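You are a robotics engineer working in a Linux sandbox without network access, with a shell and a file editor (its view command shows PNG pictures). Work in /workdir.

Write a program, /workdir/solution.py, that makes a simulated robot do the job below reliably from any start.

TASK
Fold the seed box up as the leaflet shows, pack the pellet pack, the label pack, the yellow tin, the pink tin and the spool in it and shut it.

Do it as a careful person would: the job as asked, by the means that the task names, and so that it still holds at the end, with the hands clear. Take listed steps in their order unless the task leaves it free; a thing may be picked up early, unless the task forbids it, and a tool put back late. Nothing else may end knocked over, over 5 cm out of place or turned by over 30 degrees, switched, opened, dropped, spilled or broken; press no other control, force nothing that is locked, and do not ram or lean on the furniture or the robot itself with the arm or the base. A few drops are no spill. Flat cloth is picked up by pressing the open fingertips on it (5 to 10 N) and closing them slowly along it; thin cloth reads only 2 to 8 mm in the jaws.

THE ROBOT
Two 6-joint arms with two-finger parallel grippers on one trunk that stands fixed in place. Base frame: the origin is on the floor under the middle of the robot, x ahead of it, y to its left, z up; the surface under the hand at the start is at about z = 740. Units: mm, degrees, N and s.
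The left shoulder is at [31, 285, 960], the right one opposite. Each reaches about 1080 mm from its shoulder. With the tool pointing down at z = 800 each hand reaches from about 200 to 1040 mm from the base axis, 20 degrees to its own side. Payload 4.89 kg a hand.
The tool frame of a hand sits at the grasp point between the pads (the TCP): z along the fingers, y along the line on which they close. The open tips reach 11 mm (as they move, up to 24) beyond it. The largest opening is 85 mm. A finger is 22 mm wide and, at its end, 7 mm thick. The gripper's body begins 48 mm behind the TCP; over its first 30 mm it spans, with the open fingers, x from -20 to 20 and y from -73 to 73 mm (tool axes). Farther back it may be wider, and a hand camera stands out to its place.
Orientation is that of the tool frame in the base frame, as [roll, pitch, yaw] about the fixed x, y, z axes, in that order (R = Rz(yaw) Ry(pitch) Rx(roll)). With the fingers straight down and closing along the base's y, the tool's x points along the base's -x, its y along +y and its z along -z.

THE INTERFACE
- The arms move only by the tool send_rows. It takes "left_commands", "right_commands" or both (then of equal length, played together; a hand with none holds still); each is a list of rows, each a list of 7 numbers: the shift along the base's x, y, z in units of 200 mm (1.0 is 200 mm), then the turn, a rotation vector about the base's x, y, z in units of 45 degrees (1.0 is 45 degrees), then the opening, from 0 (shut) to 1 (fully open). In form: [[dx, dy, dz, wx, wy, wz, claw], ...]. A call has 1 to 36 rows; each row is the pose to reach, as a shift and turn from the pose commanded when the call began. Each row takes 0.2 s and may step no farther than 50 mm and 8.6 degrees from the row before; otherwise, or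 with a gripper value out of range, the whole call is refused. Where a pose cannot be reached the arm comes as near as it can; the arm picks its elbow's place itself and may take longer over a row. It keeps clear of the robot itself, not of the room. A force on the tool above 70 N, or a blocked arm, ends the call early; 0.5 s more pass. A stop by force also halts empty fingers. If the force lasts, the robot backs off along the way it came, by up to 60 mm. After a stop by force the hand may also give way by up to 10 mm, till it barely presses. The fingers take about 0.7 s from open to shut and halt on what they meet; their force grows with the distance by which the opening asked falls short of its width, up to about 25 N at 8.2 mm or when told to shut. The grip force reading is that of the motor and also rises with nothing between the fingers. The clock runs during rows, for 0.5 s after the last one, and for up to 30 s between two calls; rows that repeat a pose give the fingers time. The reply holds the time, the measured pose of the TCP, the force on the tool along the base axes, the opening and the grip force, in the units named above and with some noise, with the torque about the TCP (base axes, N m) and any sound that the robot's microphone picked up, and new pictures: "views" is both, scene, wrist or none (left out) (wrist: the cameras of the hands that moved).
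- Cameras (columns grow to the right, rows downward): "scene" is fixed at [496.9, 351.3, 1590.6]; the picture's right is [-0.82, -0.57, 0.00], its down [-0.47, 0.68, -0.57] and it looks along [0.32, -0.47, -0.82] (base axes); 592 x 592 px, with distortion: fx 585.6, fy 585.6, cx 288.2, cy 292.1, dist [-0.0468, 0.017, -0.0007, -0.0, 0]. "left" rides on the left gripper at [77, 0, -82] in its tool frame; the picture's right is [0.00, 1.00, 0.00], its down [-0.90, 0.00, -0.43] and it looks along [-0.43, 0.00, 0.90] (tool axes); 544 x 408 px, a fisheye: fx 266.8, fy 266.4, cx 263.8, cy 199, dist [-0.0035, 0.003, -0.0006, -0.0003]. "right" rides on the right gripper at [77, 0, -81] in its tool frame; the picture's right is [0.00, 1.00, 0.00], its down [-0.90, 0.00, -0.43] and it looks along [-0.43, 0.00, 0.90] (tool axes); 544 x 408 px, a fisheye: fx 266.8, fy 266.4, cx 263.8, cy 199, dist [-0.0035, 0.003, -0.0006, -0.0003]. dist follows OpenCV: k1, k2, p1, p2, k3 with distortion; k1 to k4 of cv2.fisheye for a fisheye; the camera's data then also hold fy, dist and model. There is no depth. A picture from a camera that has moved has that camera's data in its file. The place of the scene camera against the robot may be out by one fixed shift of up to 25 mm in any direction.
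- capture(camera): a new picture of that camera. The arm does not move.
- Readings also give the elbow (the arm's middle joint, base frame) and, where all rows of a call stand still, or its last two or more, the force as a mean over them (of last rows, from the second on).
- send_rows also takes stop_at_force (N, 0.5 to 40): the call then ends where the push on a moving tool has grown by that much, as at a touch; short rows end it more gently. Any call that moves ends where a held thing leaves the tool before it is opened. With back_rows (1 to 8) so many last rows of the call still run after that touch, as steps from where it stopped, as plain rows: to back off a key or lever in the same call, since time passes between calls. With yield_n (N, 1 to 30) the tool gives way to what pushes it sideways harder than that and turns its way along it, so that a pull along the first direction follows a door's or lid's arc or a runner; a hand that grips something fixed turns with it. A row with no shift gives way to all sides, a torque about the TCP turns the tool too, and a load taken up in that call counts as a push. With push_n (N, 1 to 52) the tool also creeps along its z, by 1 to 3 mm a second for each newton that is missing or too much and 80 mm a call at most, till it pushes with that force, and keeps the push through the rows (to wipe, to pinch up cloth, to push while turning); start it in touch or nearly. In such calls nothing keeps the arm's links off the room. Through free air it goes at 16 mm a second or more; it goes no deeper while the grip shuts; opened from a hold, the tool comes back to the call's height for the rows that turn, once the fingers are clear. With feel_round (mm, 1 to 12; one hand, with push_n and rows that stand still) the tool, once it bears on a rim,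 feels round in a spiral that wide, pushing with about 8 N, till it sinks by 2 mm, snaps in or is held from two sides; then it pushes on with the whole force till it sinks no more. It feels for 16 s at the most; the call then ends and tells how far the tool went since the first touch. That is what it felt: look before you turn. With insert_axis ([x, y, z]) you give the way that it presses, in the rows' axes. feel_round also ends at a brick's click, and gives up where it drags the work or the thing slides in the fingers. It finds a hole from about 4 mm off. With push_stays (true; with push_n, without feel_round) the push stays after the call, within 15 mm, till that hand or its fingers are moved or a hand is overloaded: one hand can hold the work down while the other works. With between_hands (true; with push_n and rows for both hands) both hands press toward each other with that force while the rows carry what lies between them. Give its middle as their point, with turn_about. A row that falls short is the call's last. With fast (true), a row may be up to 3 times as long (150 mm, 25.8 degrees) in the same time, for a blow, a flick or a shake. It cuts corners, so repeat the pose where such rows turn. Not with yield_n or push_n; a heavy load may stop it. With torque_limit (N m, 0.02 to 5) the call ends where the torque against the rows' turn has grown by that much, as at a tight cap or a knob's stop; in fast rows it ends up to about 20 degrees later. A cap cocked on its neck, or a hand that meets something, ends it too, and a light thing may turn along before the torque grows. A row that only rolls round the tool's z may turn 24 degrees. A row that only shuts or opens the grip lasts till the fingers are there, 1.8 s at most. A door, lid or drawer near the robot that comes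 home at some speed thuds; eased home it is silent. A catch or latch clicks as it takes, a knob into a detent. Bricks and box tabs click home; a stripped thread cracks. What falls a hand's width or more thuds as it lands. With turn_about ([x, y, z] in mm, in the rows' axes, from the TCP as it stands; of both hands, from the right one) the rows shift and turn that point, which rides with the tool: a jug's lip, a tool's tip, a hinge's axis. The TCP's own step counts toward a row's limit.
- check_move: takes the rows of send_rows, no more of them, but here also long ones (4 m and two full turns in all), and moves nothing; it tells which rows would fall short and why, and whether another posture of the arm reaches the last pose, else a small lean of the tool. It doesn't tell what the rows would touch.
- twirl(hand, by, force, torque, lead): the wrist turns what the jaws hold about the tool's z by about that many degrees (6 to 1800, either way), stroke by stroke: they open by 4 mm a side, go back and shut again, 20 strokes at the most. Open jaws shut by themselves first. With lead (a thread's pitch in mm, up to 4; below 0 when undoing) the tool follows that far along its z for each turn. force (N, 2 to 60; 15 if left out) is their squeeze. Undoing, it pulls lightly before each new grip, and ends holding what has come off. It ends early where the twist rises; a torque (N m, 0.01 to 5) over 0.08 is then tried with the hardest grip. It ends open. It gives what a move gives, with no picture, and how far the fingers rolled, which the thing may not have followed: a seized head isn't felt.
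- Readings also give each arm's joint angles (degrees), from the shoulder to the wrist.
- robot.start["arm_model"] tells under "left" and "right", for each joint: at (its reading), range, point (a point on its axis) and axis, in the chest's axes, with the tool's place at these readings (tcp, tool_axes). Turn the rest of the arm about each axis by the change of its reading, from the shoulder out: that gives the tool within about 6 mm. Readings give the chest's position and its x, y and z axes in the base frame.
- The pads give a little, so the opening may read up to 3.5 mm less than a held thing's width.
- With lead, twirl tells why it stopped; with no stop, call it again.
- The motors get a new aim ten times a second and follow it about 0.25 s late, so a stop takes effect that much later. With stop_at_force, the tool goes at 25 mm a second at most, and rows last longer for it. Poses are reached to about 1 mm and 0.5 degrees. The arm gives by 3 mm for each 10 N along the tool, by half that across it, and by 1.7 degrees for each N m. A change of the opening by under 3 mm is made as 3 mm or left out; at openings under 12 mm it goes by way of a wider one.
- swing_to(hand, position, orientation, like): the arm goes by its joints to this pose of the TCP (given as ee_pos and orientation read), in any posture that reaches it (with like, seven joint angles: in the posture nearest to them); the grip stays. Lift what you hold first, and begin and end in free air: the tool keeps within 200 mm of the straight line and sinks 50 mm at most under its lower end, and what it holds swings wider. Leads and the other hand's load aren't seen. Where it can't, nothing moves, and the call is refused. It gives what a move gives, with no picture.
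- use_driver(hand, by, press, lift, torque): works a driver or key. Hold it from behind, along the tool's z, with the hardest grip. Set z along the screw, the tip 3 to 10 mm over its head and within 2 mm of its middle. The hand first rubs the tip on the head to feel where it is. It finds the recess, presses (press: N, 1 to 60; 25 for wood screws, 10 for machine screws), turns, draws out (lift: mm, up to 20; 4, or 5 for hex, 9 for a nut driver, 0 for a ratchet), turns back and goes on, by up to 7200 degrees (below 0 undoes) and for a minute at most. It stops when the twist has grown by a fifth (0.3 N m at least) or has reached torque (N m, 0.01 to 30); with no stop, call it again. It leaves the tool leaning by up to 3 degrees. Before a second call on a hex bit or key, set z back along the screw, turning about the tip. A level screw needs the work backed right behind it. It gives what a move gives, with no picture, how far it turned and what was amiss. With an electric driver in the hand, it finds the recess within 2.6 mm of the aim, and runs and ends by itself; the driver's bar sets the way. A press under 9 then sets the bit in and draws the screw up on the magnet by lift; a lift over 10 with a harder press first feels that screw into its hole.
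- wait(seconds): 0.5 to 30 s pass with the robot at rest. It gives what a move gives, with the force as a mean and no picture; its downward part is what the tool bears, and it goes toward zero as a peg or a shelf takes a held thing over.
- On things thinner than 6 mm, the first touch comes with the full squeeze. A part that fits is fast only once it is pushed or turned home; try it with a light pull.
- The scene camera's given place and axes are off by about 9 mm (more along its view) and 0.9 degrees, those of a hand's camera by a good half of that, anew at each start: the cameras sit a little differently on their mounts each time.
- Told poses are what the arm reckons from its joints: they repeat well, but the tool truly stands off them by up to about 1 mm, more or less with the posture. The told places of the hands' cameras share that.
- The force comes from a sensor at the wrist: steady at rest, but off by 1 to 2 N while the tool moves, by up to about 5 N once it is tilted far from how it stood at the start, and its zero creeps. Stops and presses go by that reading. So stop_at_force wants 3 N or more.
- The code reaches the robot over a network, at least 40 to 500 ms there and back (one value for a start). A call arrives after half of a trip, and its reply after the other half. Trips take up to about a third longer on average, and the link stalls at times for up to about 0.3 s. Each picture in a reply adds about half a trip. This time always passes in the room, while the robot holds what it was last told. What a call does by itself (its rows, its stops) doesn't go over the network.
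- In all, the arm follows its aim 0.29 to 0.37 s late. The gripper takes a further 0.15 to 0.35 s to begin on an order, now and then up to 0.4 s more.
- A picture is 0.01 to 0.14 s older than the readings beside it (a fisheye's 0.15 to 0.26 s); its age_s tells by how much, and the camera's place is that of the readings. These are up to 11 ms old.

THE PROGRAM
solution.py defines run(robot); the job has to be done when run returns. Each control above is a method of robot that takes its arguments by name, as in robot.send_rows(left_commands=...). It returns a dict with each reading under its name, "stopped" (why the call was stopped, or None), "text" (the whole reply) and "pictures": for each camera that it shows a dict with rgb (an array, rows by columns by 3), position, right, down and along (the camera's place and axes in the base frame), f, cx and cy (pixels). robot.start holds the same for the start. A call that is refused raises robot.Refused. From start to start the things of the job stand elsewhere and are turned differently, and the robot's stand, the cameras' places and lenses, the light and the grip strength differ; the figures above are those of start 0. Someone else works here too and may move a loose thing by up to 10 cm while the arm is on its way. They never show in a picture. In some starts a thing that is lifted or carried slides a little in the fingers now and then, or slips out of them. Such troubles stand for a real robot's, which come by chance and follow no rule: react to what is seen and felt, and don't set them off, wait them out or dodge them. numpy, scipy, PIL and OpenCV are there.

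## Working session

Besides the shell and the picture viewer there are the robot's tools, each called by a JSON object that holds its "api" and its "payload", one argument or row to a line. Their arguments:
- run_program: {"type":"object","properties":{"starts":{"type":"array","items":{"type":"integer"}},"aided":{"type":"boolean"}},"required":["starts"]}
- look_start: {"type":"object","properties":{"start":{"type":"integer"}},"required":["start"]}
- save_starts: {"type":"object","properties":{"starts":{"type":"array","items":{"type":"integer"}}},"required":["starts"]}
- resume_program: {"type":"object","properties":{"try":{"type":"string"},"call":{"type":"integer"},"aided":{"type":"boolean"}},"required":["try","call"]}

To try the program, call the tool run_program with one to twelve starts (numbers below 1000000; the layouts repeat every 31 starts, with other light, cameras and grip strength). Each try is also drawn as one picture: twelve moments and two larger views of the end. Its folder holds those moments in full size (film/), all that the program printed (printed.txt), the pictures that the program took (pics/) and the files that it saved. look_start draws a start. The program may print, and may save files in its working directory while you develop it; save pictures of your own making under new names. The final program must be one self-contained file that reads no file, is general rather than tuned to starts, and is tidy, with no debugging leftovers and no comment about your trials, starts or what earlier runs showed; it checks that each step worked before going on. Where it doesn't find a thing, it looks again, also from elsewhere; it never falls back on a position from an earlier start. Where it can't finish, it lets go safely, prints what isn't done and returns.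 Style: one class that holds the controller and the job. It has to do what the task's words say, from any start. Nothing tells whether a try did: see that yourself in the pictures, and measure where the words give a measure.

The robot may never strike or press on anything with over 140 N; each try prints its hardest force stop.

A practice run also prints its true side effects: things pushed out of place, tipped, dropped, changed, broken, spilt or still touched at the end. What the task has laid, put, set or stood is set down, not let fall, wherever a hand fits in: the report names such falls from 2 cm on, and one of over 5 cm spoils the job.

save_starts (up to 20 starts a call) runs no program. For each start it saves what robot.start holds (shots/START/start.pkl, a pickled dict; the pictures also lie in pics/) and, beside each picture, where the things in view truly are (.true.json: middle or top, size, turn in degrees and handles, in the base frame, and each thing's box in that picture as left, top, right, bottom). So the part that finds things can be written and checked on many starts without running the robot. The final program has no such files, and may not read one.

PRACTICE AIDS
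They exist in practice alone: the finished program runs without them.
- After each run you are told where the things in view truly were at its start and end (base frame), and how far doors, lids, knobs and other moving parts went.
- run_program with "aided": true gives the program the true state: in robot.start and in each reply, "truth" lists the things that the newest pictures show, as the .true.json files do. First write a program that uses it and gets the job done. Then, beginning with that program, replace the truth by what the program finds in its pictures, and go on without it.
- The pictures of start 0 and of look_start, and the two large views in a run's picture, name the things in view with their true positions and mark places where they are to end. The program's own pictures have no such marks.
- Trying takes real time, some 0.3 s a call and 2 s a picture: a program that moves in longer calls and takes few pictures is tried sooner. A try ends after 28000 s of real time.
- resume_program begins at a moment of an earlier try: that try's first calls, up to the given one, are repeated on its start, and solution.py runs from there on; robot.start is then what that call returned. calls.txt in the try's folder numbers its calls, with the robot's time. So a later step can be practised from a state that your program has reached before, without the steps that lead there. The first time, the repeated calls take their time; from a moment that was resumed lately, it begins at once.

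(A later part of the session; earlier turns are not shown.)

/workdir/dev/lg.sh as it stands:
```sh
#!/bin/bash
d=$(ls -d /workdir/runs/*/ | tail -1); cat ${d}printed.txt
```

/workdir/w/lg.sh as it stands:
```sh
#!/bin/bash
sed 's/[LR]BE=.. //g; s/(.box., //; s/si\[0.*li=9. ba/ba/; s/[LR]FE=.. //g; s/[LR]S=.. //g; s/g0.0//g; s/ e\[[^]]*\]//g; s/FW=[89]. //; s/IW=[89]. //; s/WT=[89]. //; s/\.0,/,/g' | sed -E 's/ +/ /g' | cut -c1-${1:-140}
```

{"api": "run_program", "payload": {
  "starts": [35,45,56,59,37,33],
  "aided": true
}}

```text
start 35: the program ran to its end; ended at 836 s after 331 calls; force stops 0; side effects: none; picture: runs/051_start35/film.png
truly, at the start (base frame, mm): seed box middle [744.0, -280.0, 741.0], turned -176.0 degrees; pellet pack middle [668.0, -15.0, 752.0], turned -64.0 degrees; seed box inside top [744.0, -281.0, 743.0], turned -176.0 degrees; label pack middle [980.0, 30.0, 750.0], turned 39.0 degrees; yellow tin middle [883.0, -47.0, 751.0], turned 22.0 degrees; pink tin middle [762.0, 42.0, 751.0], turned -124.0 degrees; spool middle [741.0, 206.0, 753.0], turned -145.0 degrees; seed box right back ear middle [626.0, -400.0, 741.0], turned to 0.0 degrees (shut 90.0, open 0.0); seed box back wall middle [752.0, -392.0, 741.0], turned to -0.0 degrees (shut 90.0, open 0.0); seed box right lid wing middle [644.0, -510.0, 741.0], turned to 0.0 degrees (shut 90.0, open 0.0); seed box lid middle [760.0, -498.0, 741.0], turned to 0.0 degrees (shut 90.0, open 0.0); seed box right side middle [617.0, -289.0, 741.0], turned to 0.0 degrees (shut 90.0, open 0.0); seed box lid flap middle [768.0, -600.0, 741.0], turned to 0.0 degrees (shut 90.0, open 0.0); seed box left back ear middle [879.0, -382.0, 741.0], turned to 0.0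 degrees (shut 90.0, open 0.0); seed box left lid wing middle [877.0, -493.0, 741.0], turned to 0.0 degrees (shut 90.0, open 0.0); seed box left side middle [871.0, -270.0, 741.0], turned to 0.0 degrees (shut 90.0, open 0.0)
truly, at the end (base frame, mm): seed box middle [703.0, -141.0, 741.0], turned -179.0 degrees; seed box right lid wing middle [609.0, -147.0, 772.0], turned to 96.2 degrees (shut 90.0, open 0.0); seed box lid middle [703.0, -148.0, 792.0], turned to 93.0 degrees (shut 90.0, open 0.0); seed box right side middle [602.0, -144.0, 767.0], turned to 89.6 degrees (shut 90.0, open 0.0); seed box wall top middle [701.0, -57.0, 793.0], turned to 89.9 degrees (shut 90.0, open 0.0); seed box back wall middle [706.0, -229.0, 767.0], turned to 87.6 degrees (shut 90.0, open 0.0); seed box lid flap middle [701.0, -66.0, 770.0], turned to 86.7 degrees (shut 90.0, open 0.0); seed box inner wall middle [701.0, -61.0, 767.0], turned to 89.3 degrees (shut 90.0, open 0.0); seed box front wall middle [701.0, -54.0, 767.0], turned to 89.4 degrees (shut 90.0, open 0.0); seed box left side middle [805.0, -138.0, 767.0], turned to 89.6 degrees (shut 90.0, open 0.0)
truly, parts that move: seed box right back ear turns from 90 (shut) to 0 (open) degrees: 0 at the start, -43.5 to 168.6 on the way, 89.4 at the end; seed box back wall turns from 90 (shut) to 0 (open) degrees: -0 at the start, -0.2 to 89.6 on the way, 87.6 at the end; seed box right lid wing turns from 90 (shut) to 0 (open) degrees: 0 at the start, 0 to 166.3 on the way, 96.2 at the end; seed box lid turns from 90 (shut) to 0 (open) degrees: 0 at the start, -0.4 to 93 on the way, 93 at the end; seed box right side turns from 90 (shut) to 0 (open) degrees: 0 at the start, 0 to 150.8 on the way, 89.6 at the end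; seed box lid flap turns from 90 (shut) to 0 (open) degrees: 0 at the start, 0 to 117.8 on the way, 86.7 at the end; seed box left back ear turns from 90 (shut) to 0 (open) degrees: 0 at the start, -53.2 to 168.4 on the way, 89.4 at the end; seed box left lid wing turns from 90 (shut) to 0 (open) degrees: 0 at the start, 0 to 166.8 on the way, 96.7 at the end
log 310

start 45: the program ran to its end; ended at 797 s after 313 calls; force stops 0; side effects: none; picture: runs/051_start45/film.png
truly, at the start (base frame, mm): seed box middle [790.0, -265.0, 741.0], turned 159.0 degrees; pellet pack middle [708.0, 14.0, 752.0], turned 87.0 degrees; seed box inside top [790.0, -266.0, 743.0], turned 159.0 degrees; label pack middle [923.0, 95.0, 750.0], turned -101.0 degrees; yellow tin middle [828.0, 139.0, 751.0], turned -97.0 degrees; pink tin middle [816.0, 54.0, 751.0], turned -13.0 degrees; spool middle [856.0, 275.0, 753.0], turned 21.0 degrees; seed box right back ear middle [632.0, -325.0, 741.0], turned to 0.0 degrees (shut 90.0, open 0.0); seed box right side middle [671.0, -220.0, 741.0], turned to 0.0 degrees (shut 90.0, open 0.0); seed box right lid wing middle [603.0, -432.0, 741.0], turned to 0.0 degrees (shut 90.0, open 0.0); seed box right front ear middle [711.0, -115.0, 741.0], turned to -0.0 degrees (shut 90.0, open 0.0); seed box back wall middle [751.0, -370.0, 741.0], turned to -0.0 degrees (shut 90.0, open 0.0); seed box lid middle [714.0, -470.0, 741.0], turned to 0.0 degrees (shut 90.0, open 0.0); seed box front wall middle [830.0, -159.0, 741.0], turned to -0.0 degrees (shut 90.0, open 0.0); seed box wall top middle [840.0, -132.0, 741.0], turned to -0.0 degrees (shut 90.0, open 0.0); seed box inner wall middle [850.0, -106.0,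 741.0], turned to -0.0 degrees (shut 90.0, open 0.0)
truly, at the end (base frame, mm): seed box middle [661.0, -136.0, 741.0], turned 179.0 degrees; pellet pack middle [618.0, -108.0, 755.0], turned 179.0 degrees; seed box inside top [661.0, -137.0, 743.0], turned 179.0 degrees; label pack middle [891.0, 250.0, 750.0], turned -101.0 degrees; yellow tin middle [828.0, 139.0, 751.0], turned -97.0 degrees; pink tin middle [816.0, 54.0, 751.0], turned -13.0 degrees; spool middle [856.0, 275.0, 753.0], turned 21.0 degrees; seed box lid flap middle [657.0, -388.0, 890.0], turned to 69.5 degrees (shut 90.0, open 0.0); seed box right lid wing middle [563.0, -318.0, 839.0], turned to 96.4 degrees (shut 90.0, open 0.0); seed box lid middle [658.0, -328.0, 821.0], turned to -0.6 degrees (shut 90.0, open 0.0); seed box left lid wing middle [752.0, -321.0, 839.0], turned to 96.8 degrees (shut 90.0, open 0.0); seed box back wall middle [659.0, -243.0, 757.0], turned to 37.1 degrees (shut 90.0, open 0.0); seed box right back ear middle [586.0, -217.0, 767.0], turned to 90.3 degrees (shut 90.0, open 0.0); seed box left back ear middle [733.0, -219.0, 767.0], turned to 90.9 degrees (shut 90.0, open 0.0); seed box left front ear middle [735.0, -53.0, 767.0], turned to 89.6 degrees (shut 90.0, open 0.0); seed box right side middle [559.0, -134.0, 767.0], turned to 89.1 degrees (shut 90.0, open 0.0)
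truly, parts that move: seed box right back ear turns from 90 (shut) to 0 (open) degrees: 0 at the start, -48.7 to 168.2 on the way, 90.3 at the end; seed box right side turns from 90 (shut) to 0 (open) degrees: 0 at the start, 0 to 152.1 on the way, 89.1 at the end; seed box right lid wing turns from 90 (shut) to 0 (open) degrees: 0 at the start, 0 to 165.6 on the way, 96.4 at the end; seed box right front ear turns from 90 (shut) to 0 (open) degrees: -0 at the start, -48.7 to 163.7 on the way, 89.6 at the end; seed box back wall turns from 90 (shut) to 0 (open) degrees: -0 at the start, -0.1 to 37.8 on the way, 37.1 at the end; seed box lid turns from 90 (shut) to 0 (open) degrees: 0 at the start, -0.6 to 0.1 on the way, -0.6 at the end; seed box front wall turns from 90 (shut) to 0 (open) degrees: -0 at the start, -0 to 90.5 on the way, 89.4 at the end; seed box wall top turns from 90 (shut) to 0 (open) degrees: -0 at the start, -0.1 to 98 on the way, 87.7 at the end
log 244
FAILED pack the label pack cannot be picked up

start 56: the program ran to its end; ended at 340 s after 127 calls; force stops 1, the hardest at 70 N; side effects: none; picture: runs/051_start56/film.png
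truly, at the start (base frame, mm): seed box middle [827.0, -211.0, 741.0], turned -164.0 degrees; pellet pack middle [936.0, 61.0, 752.0], turned -113.0 degrees; seed box inside top [827.0, -213.0, 743.0], turned -164.0 degrees; label pack middle [820.0, 123.0, 750.0], turned -28.0 degrees; yellow tin middle [653.0, -71.0, 751.0], turned 9.0 degrees; pink tin middle [707.0, 38.0, 751.0], turned -99.0 degrees; spool middle [637.0, 145.0, 753.0], turned -4.0 degrees; seed box right front ear middle [674.0, -137.0, 741.0], turned to -0.0 degrees (shut 90.0, open 0.0); seed box right side middle [704.0, -245.0, 741.0], turned to 0.0 degrees (shut 90.0, open 0.0); seed box right back ear middle [734.0, -353.0, 741.0], turned to 0.0 degrees (shut 90.0, open 0.0); seed box front wall middle [797.0, -103.0, 741.0], turned to -0.0 degrees (shut 90.0, open 0.0); seed box wall top middle [789.0, -75.0, 741.0], turned to -0.0 degrees (shut 90.0, open 0.0); seed box inner wall middle [781.0, -48.0, 741.0], turned to -0.0 degrees (shut 90.0, open 0.0)
truly, at the end (base frame, mm): seed box middle [675.0, -245.0, 742.0], turned 177.0 degrees; pellet pack middle [936.0, 61.0, 752.0], turned -113.0 degrees; seed box inside top [675.0, -247.0, 743.0], turned 177.0 degrees; label pack middle [820.0, 123.0, 750.0], turned -28.0 degrees; yellow tin middle [738.0, 199.0, 751.0], turned 9.0 degrees; pink tin middle [707.0, 38.0, 751.0], turned -99.0 degrees; spool middle [637.0, 145.0, 753.0], turned -4.0 degrees; seed box right front ear middle [606.0, -157.0, 768.0], turned to 87.4 degrees (shut 90.0, open 0.0); seed box inner wall middle [683.0, -89.0, 787.0], turned to 1.0 degrees (shut 90.0, open 0.0); seed box left back ear middle [745.0, -332.0, 768.0], turned to 90.7 degrees (shut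 90.0, open 0.0); seed box right back ear middle [597.0, -324.0, 768.0], turned to 90.5 degrees (shut 90.0, open 0.0); seed box left side middle [777.0, -250.0, 767.0], turned to 87.3 degrees (shut 90.0, open 0.0); seed box right side middle [572.0, -240.0, 767.0], turned to 87.7 degrees (shut 90.0, open 0.0); seed box wall top middle [681.0, -113.0, 771.0], turned to 0.8 degrees (shut 90.0, open 0.0); seed box back wall middle [669.0, -357.0, 742.0], turned to 0.0 degrees (shut 90.0, open 0.0); seed box left front ear middle [752.0, -164.0, 768.0], turned to 87.3 degrees (shut 90.0, open 0.0)
truly, parts that move: seed box right front ear turns from 90 (shut) to 0 (open) degrees: -0 at the start, -48.6 to 162.2 on the way, 87.4 at the end; seed box right side turns from 90 (shut) to 0 (open) degrees: 0 at the start, 0 to 152.1 on the way, 87.7 at the end; seed box right back ear turns from 90 (shut) to 0 (open) degrees: 0 at the start, -48.5 to 168.5 on the way, 90.5 at the end; seed box front wall turns from 90 (shut) to 0 (open) degrees: -0 at the start, -0 to 67.7 on the way, 32.7 at the end; seed box wall top turns from 90 (shut) to 0 (open) degrees: -0 at the start, -0 to 0.8 on the way, 0.8 at the end; seed box inner wall turns from 90 (shut) to 0 (open) degrees: -0 at the start, -0 to 1 on the way, 1 at the end; seed box back wall turns from 90 (shut) to 0 (open) degrees: -0 at the start, -0 to -0 on the way, 0 at the end; seed box right lid wing turns from 90 (shut) to 0 (open) degrees: 0 at the start, 0 to 0.1 on the way, 0.1 at the end
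log 793
FAILED fold_front the arm was stopped: stopped in row 17 (right hand): the force on the tool passed its limit at 70 N (the readings are from after the stop); the commanded pose is now the measured one

start 59: the program ran to its end; ended at 992 s after 369 calls; force stops 0; side effects: none; picture: runs/051_start59/film.png
truly, at the start (base frame, mm): seed box middle [783.0, -248.0, 741.0], turned -3.0 degrees; pellet pack middle [832.0, 257.0, 752.0], turned 177.0 degrees; seed box inside top [783.0, -246.0, 743.0], turned -3.0 degrees; label pack middle [917.0, 346.0, 750.0], turned -140.0 degrees; yellow tin middle [696.0, 208.0, 751.0], turned -90.0 degrees; pink tin middle [774.0, 166.0, 751.0], turned 44.0 degrees; spool middle [920.0, 150.0, 753.0], turned -22.0 degrees; seed box left back ear middle [662.0, -130.0, 741.0], turned to 0.0 degrees (shut 90.0, open 0.0); seed box left side middle [656.0, -241.0, 741.0], turned to 0.0 degrees (shut 90.0, open 0.0); seed box left lid wing middle [678.0, -20.0, 741.0], turned to 0.0 degrees (shut 90.0, open 0.0); seed box back wall middle [789.0, -136.0, 741.0], turned to -0.0 degrees (shut 90.0, open 0.0); seed box left front ear middle [651.0, -354.0, 741.0], turned to -0.0 degrees (shut 90.0, open 0.0); seed box lid middle [794.0, -29.0, 741.0], turned to 0.0 degrees (shut 90.0, open 0.0); seed box front wall middle [777.0, -360.0, 741.0], turned to -0.0 degrees (shut 90.0, open 0.0); seed box wall top middle [776.0, -389.0, 741.0], turned to -0.0 degrees (shut 90.0, open 0.0); seed box right back ear middle [916.0, -143.0, 741.0], turned to 0.0 degrees (shut 90.0, open 0.0)
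truly, at the end (base frame, mm): seed box middle [704.0, -143.0, 741.0], turned -179.0 degrees; seed box lid middle [704.0, -149.0, 789.0], turned to 93.4 degrees (shut 90.0, open 0.0); seed box right lid wing middle [609.0, -147.0, 770.0], turned to 96.4 degrees (shut 90.0, open 0.0); seed box right side middle [603.0, -144.0, 767.0], turned to 89.6 degrees (shut 90.0, open 0.0); seed box wall top middle [703.0, -59.0, 793.0], turned to 90.0 degrees (shut 90.0, open 0.0); seed box back wall middle [705.0, -230.0, 767.0], turned to 88.7 degrees (shut 90.0, open 0.0); seed box lid flap middle [703.0, -67.0, 765.0], turned to 86.5 degrees (shut 90.0, open 0.0); seed box inner wall middle [703.0, -63.0, 767.0], turned to 89.2 degrees (shut 90.0, open 0.0); seed box front wall middle [703.0, -56.0, 767.0], turned to 89.4 degrees (shut 90.0, open 0.0); seed box left side middle [806.0, -142.0, 767.0], turned to 89.5 degrees (shut 90.0, open 0.0)
truly, parts that move: seed box left back ear turns from 90 (shut) to 0 (open) degrees: 0 at the start, -43.2 to 167.7 on the way, 89.5 at the end; seed box left side turns from 90 (shut) to 0 (open) degrees: 0 at the start, 0 to 150.8 on the way, 89.5 at the end; seed box left lid wing turns from 90 (shut) to 0 (open) degrees: 0 at the start, 0 to 165.4 on the way, 96.4 at the end; seed box back wall turns from 90 (shut) to 0 (open) degrees: -0 at the start, -0.2 to 89.7 on the way, 88.7 at the end; seed box left front ear turns from 90 (shut) to 0 (open) degrees: -0 at the start, -43.2 to 162 on the way, 89.6 at the end; seed box lid turns from 90 (shut) to 0 (open) degrees: 0 at the start, -0.5 to 93.4 on the way, 93.4 at the end; seed box front wall turns from 90 (shut) to 0 (open) degrees: -0 at the start, -0.2 to 90.5 on the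 way, 89.4 at the end; seed box wall top turns from 90 (shut) to 0 (open) degrees: -0 at the start, -0.1 to 98.1 on the way, 90 at the end
log 534

start 37: the program ran to its end; ended at 875 s after 345 calls; force stops 0; side effects: none; picture: runs/051_start37/film.png
truly, at the start (base frame, mm): seed box middle [807.0, -219.0, 741.0], turned 162.0 degrees; pellet pack middle [970.0, 6.0, 752.0], turned 111.0 degrees; seed box inside top [807.0, -220.0, 743.0], turned 162.0 degrees; label pack middle [1006.0, 227.0, 750.0], turned -28.0 degrees; yellow tin middle [766.0, 65.0, 751.0], turned 27.0 degrees; pink tin middle [861.0, 234.0, 751.0], turned 85.0 degrees; spool middle [863.0, 71.0, 753.0], turned 34.0 degrees; seed box right back ear middle [652.0, -286.0, 741.0], turned to 0.0 degrees (shut 90.0, open 0.0); seed box right side middle [687.0, -179.0, 741.0], turned to 0.0 degrees (shut 90.0, open 0.0); seed box right lid wing middle [627.0, -394.0, 741.0], turned to 0.0 degrees (shut 90.0, open 0.0); seed box right front ear middle [722.0, -72.0, 741.0], turned to -0.0 degrees (shut 90.0, open 0.0); seed box back wall middle [772.0, -325.0, 741.0], turned to -0.0 degrees (shut 90.0, open 0.0); seed box lid middle [739.0, -427.0, 741.0], turned to 0.0 degrees (shut 90.0, open 0.0)
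truly, at the end (base frame, mm): seed box middle [754.0, -137.0, 741.0], turned 179.0 degrees; seed box right lid wing middle [659.0, -139.0, 770.0], turned to 95.6 degrees (shut 90.0, open 0.0); seed box lid middle [754.0, -144.0, 790.0], turned to 94.1 degrees (shut 90.0, open 0.0); seed box right side middle [653.0, -134.0, 767.0], turned to 89.9 degrees (shut 90.0, open 0.0); seed box wall top middle [756.0, -53.0, 793.0], turned to 88.7 degrees (shut 90.0, open 0.0); seed box back wall middle [753.0, -224.0, 767.0], turned to 87.7 degrees (shut 90.0, open 0.0); seed box lid flap middle [756.0, -61.0, 766.0], turned to 85.7 degrees (shut 90.0, open 0.0); seed box inner wall middle [756.0, -57.0, 768.0], turned to 90.5 degrees (shut 90.0, open 0.0); seed box front wall middle [756.0, -50.0, 767.0], turned to 89.4 degrees (shut 90.0, open 0.0); seed box left side middle [856.0, -139.0, 767.0], turned to 89.6 degrees (shut 90.0, open 0.0)
truly, parts that move: seed box right back ear turns from 90 (shut) to 0 (open) degrees: 0 at the start, -50.6 to 167.3 on the way, 89.5 at the end; seed box right side turns from 90 (shut) to 0 (open) degrees: 0 at the start, 0 to 152.7 on the way, 89.9 at the end; seed box right lid wing turns from 90 (shut) to 0 (open) degrees: 0 at the start, 0 to 164.4 on the way, 95.6 at the end; seed box right front ear turns from 90 (shut) to 0 (open) degrees: -0 at the start, -50.7 to 162.6 on the way, 89.6 at the end; seed box back wall turns from 90 (shut) to 0 (open) degrees: -0 at the start, -0.2 to 89 on the way, 87.7 at the end; seed box lid turns from 90 (shut) to 0 (open) degrees: 0 at the start, -0.7 to 94.1 on the way, 94.1 at the end; seed box front wall turns from 90 (shut) to 0 (open) degrees: -0 at the start, -0 to 90.8 on the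 way, 89.4 at the end; seed box left back ear turns from 90 (shut) to 0 (open) degrees: 0 at the start, -30.3 to 168.9 on the way, 89.5 at the end
log 140

start 33: the program ran to its end; ended at 282 s after 107 calls; force stops 1, the hardest at 70 N; side effects: none; picture: runs/051_start33/film.png
truly, at the start (base frame, mm): seed box middle [739.0, -177.0, 741.0], turned 177.0 degrees; pellet pack middle [976.0, 115.0, 752.0], turned 122.0 degrees; seed box inside top [739.0, -178.0, 743.0], turned 177.0 degrees; label pack middle [700.0, 213.0, 750.0], turned -35.0 degrees; yellow tin middle [806.0, 182.0, 751.0], turned -148.0 degrees; pink tin middle [881.0, 71.0, 751.0], turned 39.0 degrees; spool middle [928.0, 275.0, 753.0], turned -121.0 degrees; seed box right back ear middle [606.0, -281.0, 741.0], turned to 0.0 degrees (shut 90.0, open 0.0); seed box back wall middle [733.0, -289.0, 741.0], turned to -0.0 degrees (shut 90.0, open 0.0); seed box right side middle [612.0, -169.0, 741.0], turned to 0.0 degrees (shut 90.0, open 0.0); seed box right lid wing middle [610.0, -392.0, 741.0], turned to 0.0 degrees (shut 90.0, open 0.0); seed box lid middle [727.0, -396.0, 741.0], turned to 0.0 degrees (shut 90.0, open 0.0); seed box right front ear middle [619.0, -57.0, 741.0], turned to -0.0 degrees (shut 90.0, open 0.0); seed box front wall middle [746.0, -65.0, 741.0], turned to -0.0 degrees (shut 90.0, open 0.0); seed box left back ear middle [860.0, -296.0, 741.0], turned to 0.0 degrees (shut 90.0, open 0.0); seed box left side middle [866.0, -184.0, 741.0], turned to 0.0 degrees (shut 90.0, open 0.0)
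truly, at the end (base frame, mm): seed box middle [669.0, -234.0, 742.0], turned 178.0 degrees; pellet pack middle [976.0, 115.0, 752.0], turned 122.0 degrees; seed box inside top [669.0, -236.0, 743.0], turned 178.0 degrees; label pack middle [700.0, 213.0, 750.0], turned -35.0 degrees; yellow tin middle [806.0, 182.0, 751.0], turned -148.0 degrees; pink tin middle [881.0, 71.0, 751.0], turned 39.0 degrees; spool middle [928.0, 275.0, 753.0], turned -121.0 degrees; seed box right front ear middle [598.0, -148.0, 768.0], turned to 88.2 degrees (shut 90.0, open 0.0); seed box inner wall middle [674.0, -82.0, 792.0], turned to 1.1 degrees (shut 90.0, open 0.0); seed box left back ear middle [742.0, -319.0, 769.0], turned to 90.7 degrees (shut 90.0, open 0.0); seed box right back ear middle [593.0, -316.0, 768.0], turned to 89.2 degrees (shut 90.0, open 0.0); seed box wall top middle [673.0, -104.0, 774.0], turned to 0.9 degrees (shut 90.0, open 0.0); seed box left side middle [772.0, -237.0, 767.0], turned to 86.1 degrees (shut 90.0, open 0.0); seed box right side middle [567.0, -231.0, 767.0], turned to 87.6 degrees (shut 90.0, open 0.0); seed box front wall middle [672.0, -127.0, 757.0], turned to 36.9 degrees (shut 90.0, open 0.0); seed box back wall middle [666.0, -347.0, 742.0], turned to 0.0 degrees (shut 90.0, open 0.0)
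truly, parts that move: seed box right back ear turns from 90 (shut) to 0 (open) degrees: 0 at the start, -48.7 to 166.3 on the way, 89.2 at the end; seed box back wall turns from 90 (shut) to 0 (open) degrees: -0 at the start, -0 to -0 on the way, 0 at the end; seed box right side turns from 90 (shut) to 0 (open) degrees: 0 at the start, 0 to 152.1 on the way, 87.6 at the end; seed box right lid wing turns from 90 (shut) to 0 (open) degrees: 0 at the start, 0 to 0 on the way, 0 at the end; seed box lid turns from 90 (shut) to 0 (open) degrees: 0 at the start, 0 to 0 on the way, -0 at the end; seed box right front ear turns from 90 (shut) to 0 (open) degrees: -0 at the start, -48.7 to 164.2 on the way, 88.2 at the end; seed box front wall turns from 90 (shut) to 0 (open) degrees: -0 at the start, -0 to 73.8 on the way, 36.9 at the end; seed box left back ear turns from 90 (shut) to 0 (open) degrees: 0 at the start, -38.1 to 169.2 on the way, 90.7 at the end
log 352
FAILED fold_front the arm was stopped: stopped in row 18 (right hand): the force on the tool passed its limit at 70 N (the readings are from after the stop); the commanded pose is now the measured one
```

```bash
cd /workdir/w; echo 793; sed -n '/=== fold_ears/,$p' log/051_793.txt | cut -c1-200; echo 352;  sed -n '/=== fold_ears/,$p' log/051_352.txt | cut -c1-200; echo 310; sed -n '/=== fold_ears/,/=== fold_lid/p' log/051_310.txt | cut -c1-200 | head -22
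```

```text
793
=== fold_ears after call 80 t=193.8 edge=590.898174131522
#85 hold t=204 | L [ 39.9 -61.7   7.6] e[-1.   0.9 14.2] F[ 0.9 -1.4 25.2] g0.0
   look 103 LBE=91 LFE=87 LS=88 RBE=91 RFE=-22 ('box', [662.0, -234.0, 742.0], -180.0, 0)
#103 fit t=270 good 1021 stray 25 err [0.8 1.7 0. ] si[0]=82 si[1]=87 frar[0]=-22 frar[1]=90 baar[0]=90 baar[1]=90
#106 hold t=279 | R [-10.8  29.7   8. ] e[-1.9  0.2 10.6] F[ 1.2 -0.3 26.7] g52.0
=== fold_front after call 112 t=302.5 edge=590.898174131522
#113 >>  stopped in row 4 (right hand): the held thing left the tool; the comma
#113 stop t=304 | L [134.8 -59.7 125.2] e[0. 0. 0.] F[-0.2 -0.  -0.6] g0.0 | R [-10.9  29.5 100.5] e[0. 0. 0.] F[-0.5 -0.3 -1.3] g50.4
   look 119 LBE=91 LS=88 RBE=91 RFE=87 RS=88 ('box', [663.0, -234.0, 742.0], -180.0, 0)
#119 fit t=316 good 947 stray 26 err [ 0.6  1.8 -0.1] si[0]=87 si[1]=88 frar[0]=90 frar[1]=90 baar[0]=91 baar[1]=90
#122 hold t=326 | R [-9.8 29.6  8. ] e[-1.7  0.1 10.2] F[ 1.1 -1.  24.4] g50.8
#125 >> stops so far: 1, the hardest at 70 N stopped in row 17 (right hand): the force on the tool passed its limit
FAILED fold_front the arm was stopped: stopped in row 17 (right hand): the force on the tool passed its limit at 70 N (the readings are from after the stop); the commanded pose is now the measured one
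#126 >> stops so far: 1, the hardest at 70 N 
#127 >> stops so far: 1, the hardest at 70 N 
352
=== fold_ears after call 60 t=144.6 edge=590.5117032686559
#65 hold t=154 | L [ 40.5 -61.9   7.8] e[-1.3  0.8 12.9] F[ 0.1  0.1 23.8] g0.0
   look 83 LBE=91 LFE=87 LS=86 RBE=89 RFE=-22 ('box', [664.0, -230.0, 742.0], 180.0, 0)
#83 fit t=215 good 844 stray 0 err [ 0.3 -0.5 -0.3] si[0]=82 si[1]=86 frar[0]=-22 frar[1]=90 baar[0]=91 baar[1]=90
#86 hold t=224 | R [-10.6  30.4   7.6] e[-1.8  1.  10.1] F[ 1.2 -0.7 24.2] g52.5
=== fold_front after call 92 t=246.1 edge=590.5117032686559
#93 >>  stopped in row 4 (right hand): the held thing left the tool; the comma
#93 stop t=247 | L [134.2 -59.3 124.7] e[0. 0. 0.] F[-0.  -0.5 -2.5] g0.0 | R [-10.3  29.8  99.2] e[0. 0. 0.] F[ 0.3  0.  -0.5] g40.3
   look 99 LBE=91 LS=86 RBE=89 RFE=88 RS=88 ('box', [664.0, -230.0, 742.0], 180.0, 0)
#99 fit t=260 good 924 stray 0 err [ 1.1 -0.1 -0.3] si[0]=87 si[1]=86 frar[0]=90 frar[1]=91 baar[0]=91 baar[1]=90
#102 hold t=269 | R [-10.3  30.5   7.7] e[-1.3  0.9 10.3] F[ 2.2 -0.8 24.9] g51.5
#105 >> stops so far: 1, the hardest at 70 N stopped in row 18 (right hand): the force on the tool passed its limit
FAILED fold_front the arm was stopped: stopped in row 18 (right hand): the force on the tool passed its limit at 70 N (the readings are from after the stop); the commanded pose is now the measured one
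#106 >> stops so far: 1, the hardest at 70 N 
#107 >> stops so far: 1, the hardest at 70 N 
310
=== fold_ears after call 73 t=165.7 edge=589.6099784830757
#78 hold t=175 | L [ 40.  -61.2   7.5] e[-2.   2.  13.5] F[ 0.8 -0.4 23.3] g0.0
   look 96 LBE=90 LFE=87 LS=88 RBE=90 RFE=-19 ('box', [663.0, -231.0, 742.0], -180.0, 0)
#96 fit t=236 good 1024 stray 12 err [-1.1 -0.6  0.3] si[0]=81 si[1]=88 frar[0]=-19 frar[1]=89 baar[0]=89 baar[1]=89
#99 hold t=246 | R [-10.5  30.3   7.9] e[-1.5  1.3 10.1] F[ 2.  -0.8 25.5] g51.4
=== fold_front after call 105 t=268.0 edge=589.6099784830757
#106 >>  stopped in row 4 (right hand): the held thing left the tool; the comma
#106 stop t=270 | L [135.3 -58.8 125.7] e[0. 0. 0.] F[ 0.7 -1.3 -0.1] g0.0 | R [-10.6  30.2 101. ] e[0. 0. 0.] F[ 0.9 -0.2 -0.2] g49.6
   look 112 LBE=90 LS=88 RBE=90 RFE=89 RS=87 ('box', [663.0, -231.0, 742.0], -180.0, 0)
#112 fit t=280 good 941 stray 36 err [-0.4 -0.9  0.2] si[0]=86 si[1]=88 frar[0]=89 frar[1]=90 baar[0]=89 baar[1]=89
#116 hold t=291 | R [-10.2  29.6   7.6] e[-1.4  1.  10. ] F[ 0.6 -0.3 25.3] g51.4
#121 >>  stopped in row 4 (right hand): the held thing left the tool; the comma
#121 stop t=307 | L [ 117.1 -124.8  116.3] e[0. 0. 0.] F[ 0.7 -0.3 -0.9] g0.0 | R [-11.3  31.   90.5] e[0. 0. 0.] F[-0.2 -0.5 -0.8] g49.6
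   look 127 FW=46 LBE=90 LS=88 RBE=90 RFE=89 RS=87 WT=1 ('box', [666.0, -232.0, 742.0], 179.0, 0)
#127 fit t=317 good 958 stray 15 err [-0. -1.  0.] si[0]=86 si[1]=88 frar[0]=89 frar[1]=89 baar[0]=89 baar[1]=90 fr=46
#131 hold t=328 | R [-10.   29.5   7.9] e[-1.6  0.8 10.6] F[ 1.2 -0.5 26.7] g52.2
#133 over t=336 | L [ 40.3 -43.9  51.4] e[0.3 0.1 3.4] F[-0.8 -1.1  3.7] g0.0
#134 down t=340 | L [ 40.2 -51.2  15.5] e[0.2 1.7 3.5] F[-0.5  3.1  4.6] g0.0
#135 up t=342 | L [ 40.4 -44.4  49. ] e[ 0.3 -0.4  1. ] F[ 0.2 -0.4  0. ] g0.0
#136 down t=346 | L [ 40.2 -52.3  14.3] e[0.2 0.7 2.3] F[-0.4  3.   4. ] g0.0
#137 up t=348 | L [ 40.3 -44.2  48.8] e[ 0.2 -0.2  0.8] F[-0.2  0.4  0.5] g0.0
#138 down t=352 | L [ 40.4 -52.6  12.9] e[0.4 0.4 0.9] F[-0.   3.6  1.4] g0.0
```

```bash
cd /workdir/w; sed -n '/=== pack/,$p' log/051_244.txt | ./lg.sh | grep -v "^ look"; grep -E "thing|calib" log/051_244.txt | head -8 | ./lg.sh
```

```text
=== pack after call 259 t=671.7 edge=589.7121621538101
#263 thing t=683 pellet pack 0.97 [668.2 98.1 86.9] err [ 0.2 3.1 -0.1]
#266 gripped t=690 | L [ -5.4 -231.6 6.8] F[-0. -0.2 -0.4] g39.2
#269 >> stopped in row 11 (left hand): the force on the tool changed by as muc
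#269 set down t=700 | L [ 41.7 -27.2 9.7] F[-1.4 -1.1 0.1] g39.2
#274 thing t=710 label pack 0.85 [923.1 97.9 78.6] err [ 0.1 2.9 -0.4]
#276 on top t=716 | L [-264.2 -234.9 22.7] F[-0.1 -0.2 2.8] 
#280 thing t=722 label pack 0.91 [906. 202.4 78.7] err [-0. 2.4 -0.3]
#282 on top t=728 | L [-247. -339.4 22.7] F[-0.1 -0.2 1.9] 
#286 thing t=738 label pack 0.32 [887.9 246.3 84.2] err [-3.1 -3.7 5.2]
#289 thing t=744 label pack 0.79 [889. 249.7 79. ] err [-2. -0.3 -0. ]
#291 thing t=749 label pack 0.29 [886.7 254.4 71. ] err [-4.3 4.4 -8. ]
#294 thing t=755 label pack 0.79 [889.3 249.5 79. ] err [-1.7 -0.5 -0. ]
#296 thing t=760 label pack 0.33 [886.9 254.3 71.5] err [-4.1 4.3 -7.5]
#299 thing t=766 label pack 0.80 [889.1 249.4 79.4] err [-1.9 -0.6 0.4]
#301 thing t=771 label pack 0.31 [886.4 254.7 70.9] err [-4.6 4.7 -8.1]
#304 thing t=777 label pack 0.80 [888.9 249.6 79.2] err [-2.1 -0.4 0.2]
#306 thing t=782 label pack 0.31 [886.6 254.9 70.8] err [-4.4 4.9 -8.2]
#309 thing t=788 label pack 0.79 [888.9 249.5 79. ] err [-2.1 -0.5 0. ]
#311 thing t=793 label pack 0.30 [886.4 254.8 70.4] err [-4.6 4.8 -8.6]
FAILED pack the label pack cannot be picked up
#13 calibrated t=24 err [0. 2.3 0.4] in 0.98 [-1.2 -2.7 -3.6 -0.4 0.6 -0.1] [-0.6 5.1 -2.5 0.2 0.4 0. ]
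#13 thing t=24 pellet pack 1.07 [707.3 13.9 87.3] err [-0.7 -0.1 0.3]
#13 thing t=24 label pack 1.00 [921.6 94.4 78.2] err [-1.4 -0.6 -0.8]
#13 thing t=24 yellow tin 1.11 [827.1 140. 0.7] err [-0.9 1. -0. ]
#13 thing t=24 pink tin 1.13 [814.4 53.9 -3.5] err [-1.6 -0.1 0. ]
#13 thing t=24 spool 1.14 [857.1 278.5 3.7] err [ 1.1 3.5 -0. ]
#17 thing t=32 pellet pack 0.95 [708.6 17.9 87.1] err [0.6 3.9 0.1]
#125 >> stopped in row 4 (right hand): the held thing left the tool; the comma
```

```bash
cd /workdir/w; cat see.py; cat off.py
```

```text
import cv2
from scipy.ndimage import map_coordinates

TABLE = 740.
CELL = 4
GRID = np.stack(np.meshgrid(np.arange(480, 1160, CELL), np.arange(-820, 660, CELL), 0, indexing='ij'), -1)[:, :, 0]
Sight = namedtuple('Sight', 'hand picture masks outlines')
Thing = namedtuple('Thing', 'colour length width height slot')
THINGS = {'pellet pack': Thing('green', 75, 40, 24, (44, -27)),
          'label pack': Thing('white', 85, 30, 20, (-42, -32)),
          'yellow tin': Thing('yellow', 50, 50, 22, (-59, 24)),
          'pink tin': Thing('pink', 50, 50, 22, (0, 35)),
          'spool': Thing('brown', 44, 44, 26, (57, 28))}

# The half of the blank at x > 0: each panel's parent, the way that it lies from its crease, the crease, the corners.
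HALF_BLANK = {
    'base': (None, None, 0, [(101.5, -86.6), (101.5, 86.6)]),
    'side': ('base', X, 101.5, [(101.5, -83.2), (152.7, -83.2), (152.7, 83.2), (101.5, 83.2)]),
    'front ear': ('side', -Y, 83.2, [(104, -83.2), (150.5, -83.2), (150.5, -122), (141, -141.5), (104, -141.5)]),
    'back ear': ('side', Y, 83.2, [(104, 83.2), (150.5, 83.2), (150.5, 122), (141, 141.5), (104, 141.5)]),
    'front': ('base', -Y, 86.6, [(101.5, -86.6), (101.5, -137.7)]),
    'rim': ('front', -Y, 137.7, [(98.5, -137.7), (98.5, -144.4)]),
    'liner': ('rim', -Y, 144.4, [(98.5, -144.4), (96.5, -193)]),
    'tab': ('liner', X, 0, [(37, -190), (37, -196), (73, -196), (73, -190)]),
    'back': ('base', Y, 86.6, [(101.5, 86.6), (101.5, 137.6)]),
    'lid': ('back', Y, 137.6, [(97, 137.6), (97, 301)]),
    'wing': ('lid', X, 97, [(97, 143), (108, 147), (120, 157.5), (131, 172), (140, 190), (140, 279), (97, 293)]),
    'flap': ('lid', Y, 301, [(92, 301), (81, 343)])}


def slab(corners, low, high):
    return np.array([(x, y, z) for x, y in corners for z in (low, high)])


def box_solids(folds):
    """The corners of the box's panels at these fold angles; a pair of angles is (near, far)."""
    halves = []
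    for half, mirror in enumerate(([1, 1, 1], [-1, 1, 1])):
        frames, solids = {None: (np.eye(3), np.zeros(3))}, {}
        for name, (parent, out, crease, corners) in HALF_BLANK.items():
            R, p = frames[parent]
            angle = np.broadcast_to(folds.get(name, 0), 2)[half]
            if angle:
                bend, pivot = turn(np.cross(out, Z) * angle), out * crease + Z * CARD / 2
                R, p = R @ bend, p + R @ (pivot - bend @ pivot)
            frames[name] = R, p
            solids[name] = (slab(corners, 0, CARD) @ R.T + p) * mirror
        halves.append(solids)
    near, far = halves
    return [s for n in near for s in ([np.vstack([near[n], far[n]])] if len(near[n]) == 4 else [near[n], far[n]])]


def placed(solids, place):
    R = turn(Z * place[2])
    return [s @ R.T + [place[0], place[1], TABLE] for s in solids]


def outside(solids, eye, rays):
    """By what angle (radians) each ray passes outside of the convex solids; below 0 it hits one."""
    nearest = np.full(len(rays), np.inf)
    for solid in solids:
        d = solid - eye
        hull = d[cv2.convexHull(np.float32(d[:, :2] / -d[:, 2:]), returnPoints=False)[:, 0]]
        normals = np.cross(hull, np.roll(hull, -1, 0))
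        normals /= np.linalg.norm(normals, axis=1, keepdims=True) + 1e-9
        nearest = np.minimum(nearest, (rays @ normals.T).max(1))
    return nearest


def lens(picture, angle):
    return angle * np.polyval([*picture['dist'][::-1], 1], angle ** 2)


def pixel_rays(picture, pixels):
    flat = (pixels - [picture['cx'], picture['cy']]) / [picture['f'], picture['fy']]
    radius = np.linalg.norm(flat, axis=1, keepdims=True) + 1e-9
    angle = radius.copy()
    for _ in range(5):
        angle += radius - lens(picture, angle)
    return np.c_[flat / radius * np.sin(angle), np.cos(angle)]


def ray_pixels(picture, rays):
    radius = np.linalg.norm(rays[..., :2], axis=-1, keepdims=True) + 1e-9
    flat = rays[..., :2] / radius * lens(picture, np.arctan2(radius, rays[..., 2:]))
    return flat * [picture['f'], picture['fy']] + [picture['cx'], picture['cy']]


def tints(picture):
    """Warmth, greenness and lightness of each pixel, as logarithms."""
    r, g, b = np.moveaxis(np.log(cv2.GaussianBlur(np.float32(picture['rgb']), (0, 0), .8) + 8), 2, 0)
    return np.dstack([r - b, g - (r + b) / 2, (r + g + b) / 3])


def table_tint(picture):
    lit = tints(picture).reshape(-1, 3)
    lit = lit[lit[:, 2] > np.log(70)]
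    return np.median(lit[lit[:, 0] < np.percentile(lit[:, 0], 5) + .12], 0)


def colour_masks(tint):
    warm, green, light = np.moveaxis(tint, -1, 0)
    blue = warm < np.interp(light, [.1, .3], [.17, .1])
    grey = ~blue & (warm < .52) & (abs(green) < .06)
    return {'table': blue & (abs(green) < .08) & (light > -1),
            'floor': grey & (light > -1.1) & (light < -.1),
            'white': grey & (light > -.45),
            'brown': (warm > .55) & (green > -.06) & (green < .11) & (light > -1.15),
            'green': (green > .15) & (green > .6 * warm) & (light > -1.2),
            'yellow': (green > .11) & (green > .16 * warm) & (green < .5 * warm) & (light > -1.2),
            'pink': (green < -.13) & (light > -1)}


def outline(picture, tint, ground):
    """The rays, to a fraction of a pixel, along which the ground borders on something, and that thing's colour."""
    ground = cv2.GaussianBlur(np.float32(ground), (0, 0), 1.2)
    contours = cv2.findContours(np.uint8(ground > .5), cv2.RETR_LIST, cv2.CHAIN_APPROX_NONE)[0]
    points = np.vstack([np.zeros((0, 2), int), *(c[:, 0] for c in contours)])
    normals = -np.dstack(np.gradient(ground)[::-1])[points[:, 1], points[:, 0]]
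    normals /= np.linalg.norm(normals, axis=1, keepdims=True) + 1e-9
    steps = np.arange(-2, 4.6, .5)
    across = (points[:, None] + normals[:, None] * steps[:, None]).T[::-1]
    rgb = np.float32(picture['rgb'])
    profile = map_coordinates(rgb[..., 0] - rgb[..., 2], across, order=1, mode='nearest')
    low, high = profile[:2].mean(0), profile[-3:].mean(0)
    share = np.clip((profile - low) / np.maximum(high - low, 1), 0, 1)
    points = points + normals * (steps[-1] + .25 - .5 * share.sum(0))[:, None]
    beyond = [map_coordinates(t, across[:, -3], order=1, mode='nearest') for t in np.moveaxis(tint, 2, 0)]
    return pixel_rays(picture, points), colour_masks(np.stack(beyond, -1))


def viewpoint(sight, fix):
    """The camera's place and axes, with the correction of its mount."""
    axes = np.array([sight.picture[k] for k in ('right', 'down', 'along')], float).T
    return sight.picture['position'] + axes @ fix[:3], axes @ turn(fix[3:])


def on_plane(eye, rays, z):
    return eye + rays * (z - eye[2]) / np.minimum(rays[:, 2:], -1e-3)


def gap(solids, points):
    """How far, seen from above, the points lie outside of the solids."""
    eye = np.array([800, 0, 1e5])
    return outside(solids, eye, (np.c_[points[:, :2], np.full(len(points), TABLE)] - eye) / eye[2]) * eye[2]


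def thing_solids(thing, place):
    if thing.length == thing.width:
        corners = [(thing.width / 2 * cos(a), thing.width / 2 * sin(a)) for a in range(0, 360, 15)]
    else:
        corners = [(k * thing.length / 2, j * thing.width / 2) for k in (-1, 1) for j in (-1, 1)]
    return placed([slab(corners, 0, thing.height)], place)


def ring(inner, outer):
    """A kernel on the map's grid that averages between two radii."""
    steps = np.arange(-int(outer / CELL), int(outer / CELL) + 1) * CELL
    radius = np.hypot(steps[:, None], steps)
    kernel = np.float32((radius >= inner) & (radius <= outer))
    return kernel / kernel.sum()


def blur(image, kernel):
    return cv2.filter2D(image, -1, kernel, borderType=cv2.BORDER_CONSTANT)


def adjust(residuals, guess, spread, gates):
    """Robust least squares about a guess; residuals (pixels) beyond the shrinking gate do not count."""
    guess, prior = np.array(guess, float), np.diag(1 / np.asarray(spread, float))
    x = guess.copy()
    for gate in gates:
        r = residuals(x)
        weight = np.clip(1 - (r / gate) ** 2, 0, None) / gate
        slopes = np.stack([residuals(x + e) - r for e in np.eye(len(x)) * .05], 1) / .05
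        x -= np.linalg.lstsq(np.vstack([slopes * weight[:, None], prior]), np.r_[r * weight, prior @ (x - guess)])[0]
    return x, residuals(x)


class See(Core):
    def __init__(self, robot):
        super().__init__(robot)
        self.table_tint, self.mount = {}, {h: np.zeros(6) for h in HANDS}
        self.edge, self.bare, self.places = None, None, {}
        self.folds = {name: np.zeros(2) for name in HALF_BLANK}

    def look(self, h):
        picture = self.robot.capture(camera=h)['pictures'][h]
        return self.read(h, picture)

    def read(self, h, picture):
        tint = tints(picture) - self.table_tint.setdefault(h, table_tint(picture))
        masks = {**colour_masks(tint), 'light': tint[..., 2]}
        rays, beyond = outline(picture, tint, masks['table'])
        sight = Sight(h, picture, masks, {'any': rays, 'card': rays[beyond['brown']], 'grey': rays[beyond['floor'] | beyond['white']]})
        if self.edge:
            rays, beyond = outline(picture, tint, masks['floor'])
            eye, axes = viewpoint(sight, self.mount[h])
            off_table = on_plane(eye, rays @ axes.T, TABLE)[:, 0] < self.edge - 4
            sight.outlines['card'] = np.vstack([sight.outlines['card'], rays[beyond['brown'] & off_table]])
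        return sight

    def map_of(self, sight, colour, height):
        """Where the sight shows this colour, on a level grid at that height over the table."""
        eye, axes = viewpoint(sight, self.mount[sight.hand])
        pixels = ray_pixels(sight.picture, (GRID + Z * (TABLE + height) - eye) @ axes)
        return cv2.remap(np.float32(sight.masks[colour]), np.float32(pixels), None, cv2.INTER_LINEAR)

    def misfit(self, sight, rays, solids, mount=None):
        """How many pixels each ray passes outside of the solids."""
        eye, axes = viewpoint(sight, self.mount[sight.hand] if mount is None else mount)
        return outside(solids, eye, rays @ axes.T) * sight.picture['f']

    def shadow_of(self, sight, solids, height):
        """Where, on the grid at that height, the sight is in line with the solids."""
        eye = viewpoint(sight, self.mount[sight.hand])[0]
        rays = GRID.reshape(-1, 3) + Z * (TABLE + height) - eye
        return outside(solids, eye, rays).reshape(GRID.shape[:2]) < 4

    def rays_near(self, sight, colour, solids, within):
        rays = sight.outlines[colour]
        return rays[abs(self.misfit(sight, rays, solids)) < within]

    def find_box(self, sights, yaws=range(0, 360, 4)):
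        """Set the box's place roughly, by sliding its ground plan over the map of the card."""
        card = np.clip(sum(self.map_of(s, 'brown', CARD) - self.map_of(s, 'table', CARD) for s in sights), -1, 1)
        best, solids = [], box_solids(self.folds)
        for yaw in yaws:
            shape = np.zeros((181, 181), np.float32)
            for solid in placed(solids, (0, 0, yaw)):
                cv2.fillConvexPoly(shape, cv2.convexHull(np.int32(np.round(solid[:, 1::-1] / CELL + 90))), 1)
            score = blur(card, shape / shape.sum())
            best.append((score.max(), *GRID.reshape(-1, 3)[score.argmax(), :2], yaw))
        score, *place = max(best)
        if score > .5:
            self.set_box(place)
        return score > .5

    def calibrate(self, sights):
        """Fit the flat blank and the mounts of both cameras to the outlines in all sights."""
        flat, place = box_solids({}), self.box_place()
        rays = [self.rays_near(s, 'card', placed(flat, place), 25) for s in sights]

        def residuals(x):
            solids, mount = placed(flat, x[:3]), dict(zip(HANDS, x[3:].reshape(2, 6)))
            return np.concatenate([self.misfit(s, r, solids, mount[s.hand]) for s, r in zip(sights, rays)])
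        x, r = adjust(residuals, np.r_[place, np.zeros(12)], [20, 20, 5] + 2 * ([4] * 3 + [.5] * 3), [25, 16, 10, 6, 4, 3, 2, 1.5, 1.5])
        self.mount = dict(zip(HANDS, x[3:].reshape(2, 6)))
        self.set_box(x[:3])
        self.note('calibrated', r)
        return np.mean(abs(r) < 1) > .6

    def find_edge(self, sights):
        found = []
        for sight in sights:
            eye, axes = viewpoint(sight, self.mount[sight.hand])
            points = on_plane(eye, sight.outlines['grey'] @ axes.T, TABLE)
            found += [x for x, y, _ in points if 450 < x < eye[0] and abs(y - eye[1]) < 350]
        found = np.array(found)
        self.edge = np.median(found[abs(found - np.median(found)) < 6])
        self.bare = np.max([self.map_of(sight, 'table', 0) for sight in sights], 0)

    def find_thing(self, name, sights):
        """Update the thing's place if one of the sights shows it on the table."""
        thing, fits = THINGS[name], []
        reach = np.hypot(thing.length, thing.width * (thing.length > thing.width)) / 2
        for sight in sights:
            colour, table = (self.map_of(sight, c, thing.height * .7) for c in (thing.colour, 'table'))
            if thing.colour == 'brown':
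                colour[self.shadow_of(sight, self.box_now(), thing.height * .7)] = 0
            score = blur(colour, ring(0, reach * .8)) * blur(table - 2 * colour, ring(reach + 12, reach + 24))
            if score.max() < .05:
                continue
            spot = GRID.reshape(-1, 3)[score.argmax(), :2]
            rays = self.rays_near(sight, 'any', thing_solids(thing, (*spot, 0)), 45)
            eye = viewpoint(sight, self.mount[sight.hand])[0]
            scale = sight.picture['f'] / np.linalg.norm(eye - [*spot, TABLE])
            girth = scale * (thing.width * np.pi if thing.length == thing.width else 2 * (thing.length + thing.width))
            for yaw in range(0, 180, 180 if thing.length == thing.width else 30):
                x, r = adjust(lambda x: self.misfit(sight, rays, thing_solids(thing, x)), (*spot, yaw), (20, 20, 60),
                              np.geomspace(12 * scale, 3, 7))
                if colour[gap(thing_solids(thing, x), GRID.reshape(-1, 3)).reshape(colour.shape) < 0].mean() > .4:
                    fits.append((np.sum(abs(r) < 1.5) / girth, *x))
        support, *place = max(fits, default=[0])
        self.note('thing', name, support, place)
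        if support > .45:
            self.places[name] = np.array(place)
        return support > .45

    def tray_contents(self, sight):
        """Where, in the box's axes, the things lie that the sight shows in the tray."""
        spots = (GRID - self.origin) @ self.axes
        inside, found = (abs(spots[..., 0]) < 88) & (abs(spots[..., 1]) < 70), {}
        for name, thing in THINGS.items():
            score = blur(self.map_of(sight, thing.colour, thing.height), ring(0, thing.width / 2 - 4))
            if thing.colour == 'brown':
                light = self.map_of(sight, 'light', thing.height)
                score = (score > .9) * 1.6 * (blur(light, ring(10, thing.width / 2 - 2)) - blur(light, ring(thing.width / 2 + 2, thing.width / 2 + 8)))
            score *= inside
            self.note('tray', name, score.max(), spots.reshape(-1, 3)[score.argmax(), :2])
            if score.max() > .5:
                found[name] = spots[score > .9 * score.max(), :2].mean(0)
        return found

    def set_box(self, place):
        self.origin, self.axes = np.array([place[0], place[1], TABLE]), turn(Z * place[2])

    def box_place(self):
        return np.r_[self.origin[:2], azimuth(self.axes[:, 0])]

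    def box_now(self):
        return placed(box_solids(self.folds), self.box_place())

    def fit_box(self, sight, reach=14):
        """Update the box's place and its raised panels; False where the outline does not agree with them."""
        free = [(n, halves) for n, (*_, corners) in HALF_BLANK.items()
                for halves in ([[0], [1]] if len(corners) > 2 else [[0, 1]]) if self.folds[n][halves].any()]

        def folds_of(x):
            folds = {n: a.copy() for n, a in self.folds.items()}
            for (n, halves), angle in zip(free, x[3:]):
                folds[n][halves] = angle
            return folds
        solids_of = lambda x: placed(box_solids(folds_of(x)), x[:3])
        guess = np.r_[self.box_place(), [self.folds[n][halves[0]] for n, halves in free]]
        rays = self.rays_near(sight, 'card', solids_of(guess), reach + 20)
        x, r = adjust(lambda x: self.misfit(sight, rays, solids_of(x)), guess, [reach, reach, reach / 3] + [5] * len(free),
                      np.geomspace(reach, 1.5, 9))
        good, stray = np.sum(abs(r) < 1.2), np.sum(r > 3)
        self.note('fit', good, stray, x, free)
        if good < 200 or stray > good / 4:
            return False
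        self.set_box(x[:3])
        self.folds = folds_of(x)
        return True

    def match_folds(self, sight, choices):
        """Take on the one of these sets of fold angles that best explains the outline, and refine it."""
        def score(choice):
            solids = placed(box_solids({**self.folds, **choice}), self.box_place())
            return np.sum(1 / (1 + (self.misfit(sight, sight.outlines['card'], solids) / 2) ** 2))
        self.folds.update(max(choices, key=score))
        return self.fit_box(sight)

    def fold_angle(self, sight, name, halves):
        self.match_folds(sight, [{name: np.where(halves, a, self.folds[name])} for a in np.arange(0., 121, 2)])
        return self.folds[name][np.argmax(halves)]

    def lid_angle(self, sight):
        """The summed angle of back wall and lid: 180 when the box is shut."""
        backs = {a: np.interp(a, [36, 105, 170], [36, 50, 87]) for a in range(36, 181, 2)}
        self.match_folds(sight, [{'back': np.full(2, b), 'lid': np.full(2, a - b)} for a, b in backs.items()])
        return self.folds['back'][0] + self.folds['lid'][0]
"""offline vision helpers"""
import pickle,glob,numpy as np,cv2
ns={}; exec(open('/workdir/w/core.py').read()+open('/workdir/w/see.py').read()+open('/workdir/w/job.py').read(),ns); globals().update({k:v for k,v in ns.items() if not k.startswith('__')})
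np.set_printoptions(precision=2,suppress=True,linewidth=200)
def load(f):
    d=pickle.load(open(f if '/' in f else f'/workdir/w/log/{f}.pkl','rb')); s=Job.__new__(Job); s.__dict__.update(d['state']); s.seen=d['seen']
    return s,s.read(d['h'],d['picture'])
COL=dict(table=(0,0,160),floor=(90,90,90),white=(255,255,255),brown=(140,70,0),green=(0,255,0),yellow=(255,255,0),pink=(255,0,255))
def maskpic(sight):
    m=np.zeros_like(sight.picture['rgb'])
    for k,c in COL.items():
        if k in sight.masks: m[sight.masks[k]]=c
    return m
def px(s,sight,P):
    eye,axes=viewpoint(sight,s.mount[sight.hand]); return ray_pixels(sight.picture,(np.asarray(P,float)-eye)@axes)
def overlay(s,sight,solids,colour='card',k=2):
    im=cv2.resize(sight.picture['rgb'],None,fx=k,fy=k,interpolation=cv2.INTER_CUBIC)
    for so in solids:
        n=len(so)
        eye=viewpoint(sight,s.mount[sight.hand])[0]; d=so-eye
        hull=so[cv2.convexHull(np.float32(d[:,:2]/-d[:,2:]),returnPoints=False)[:,0]]
        pts=np.vstack([np.linspace(a,b,12) for a,b in zip(hull,np.roll(hull,-1,0))])
        cv2.polylines(im,[np.int32((px(s,sight,pts)+.5)*k*8)],True,(0,255,255),1,cv2.LINE_AA,3)
    for p in ray_pixels(sight.picture,sight.outlines[colour]): im[min(int((p[1]+.5)*k),im.shape[0]-1),min(int((p[0]+.5)*k),im.shape[1]-1)]=(255,0,0)
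    return im
def save(im,f='/workdir/v.png'): cv2.imwrite(f,np.ascontiguousarray(im[...,::-1]))
```

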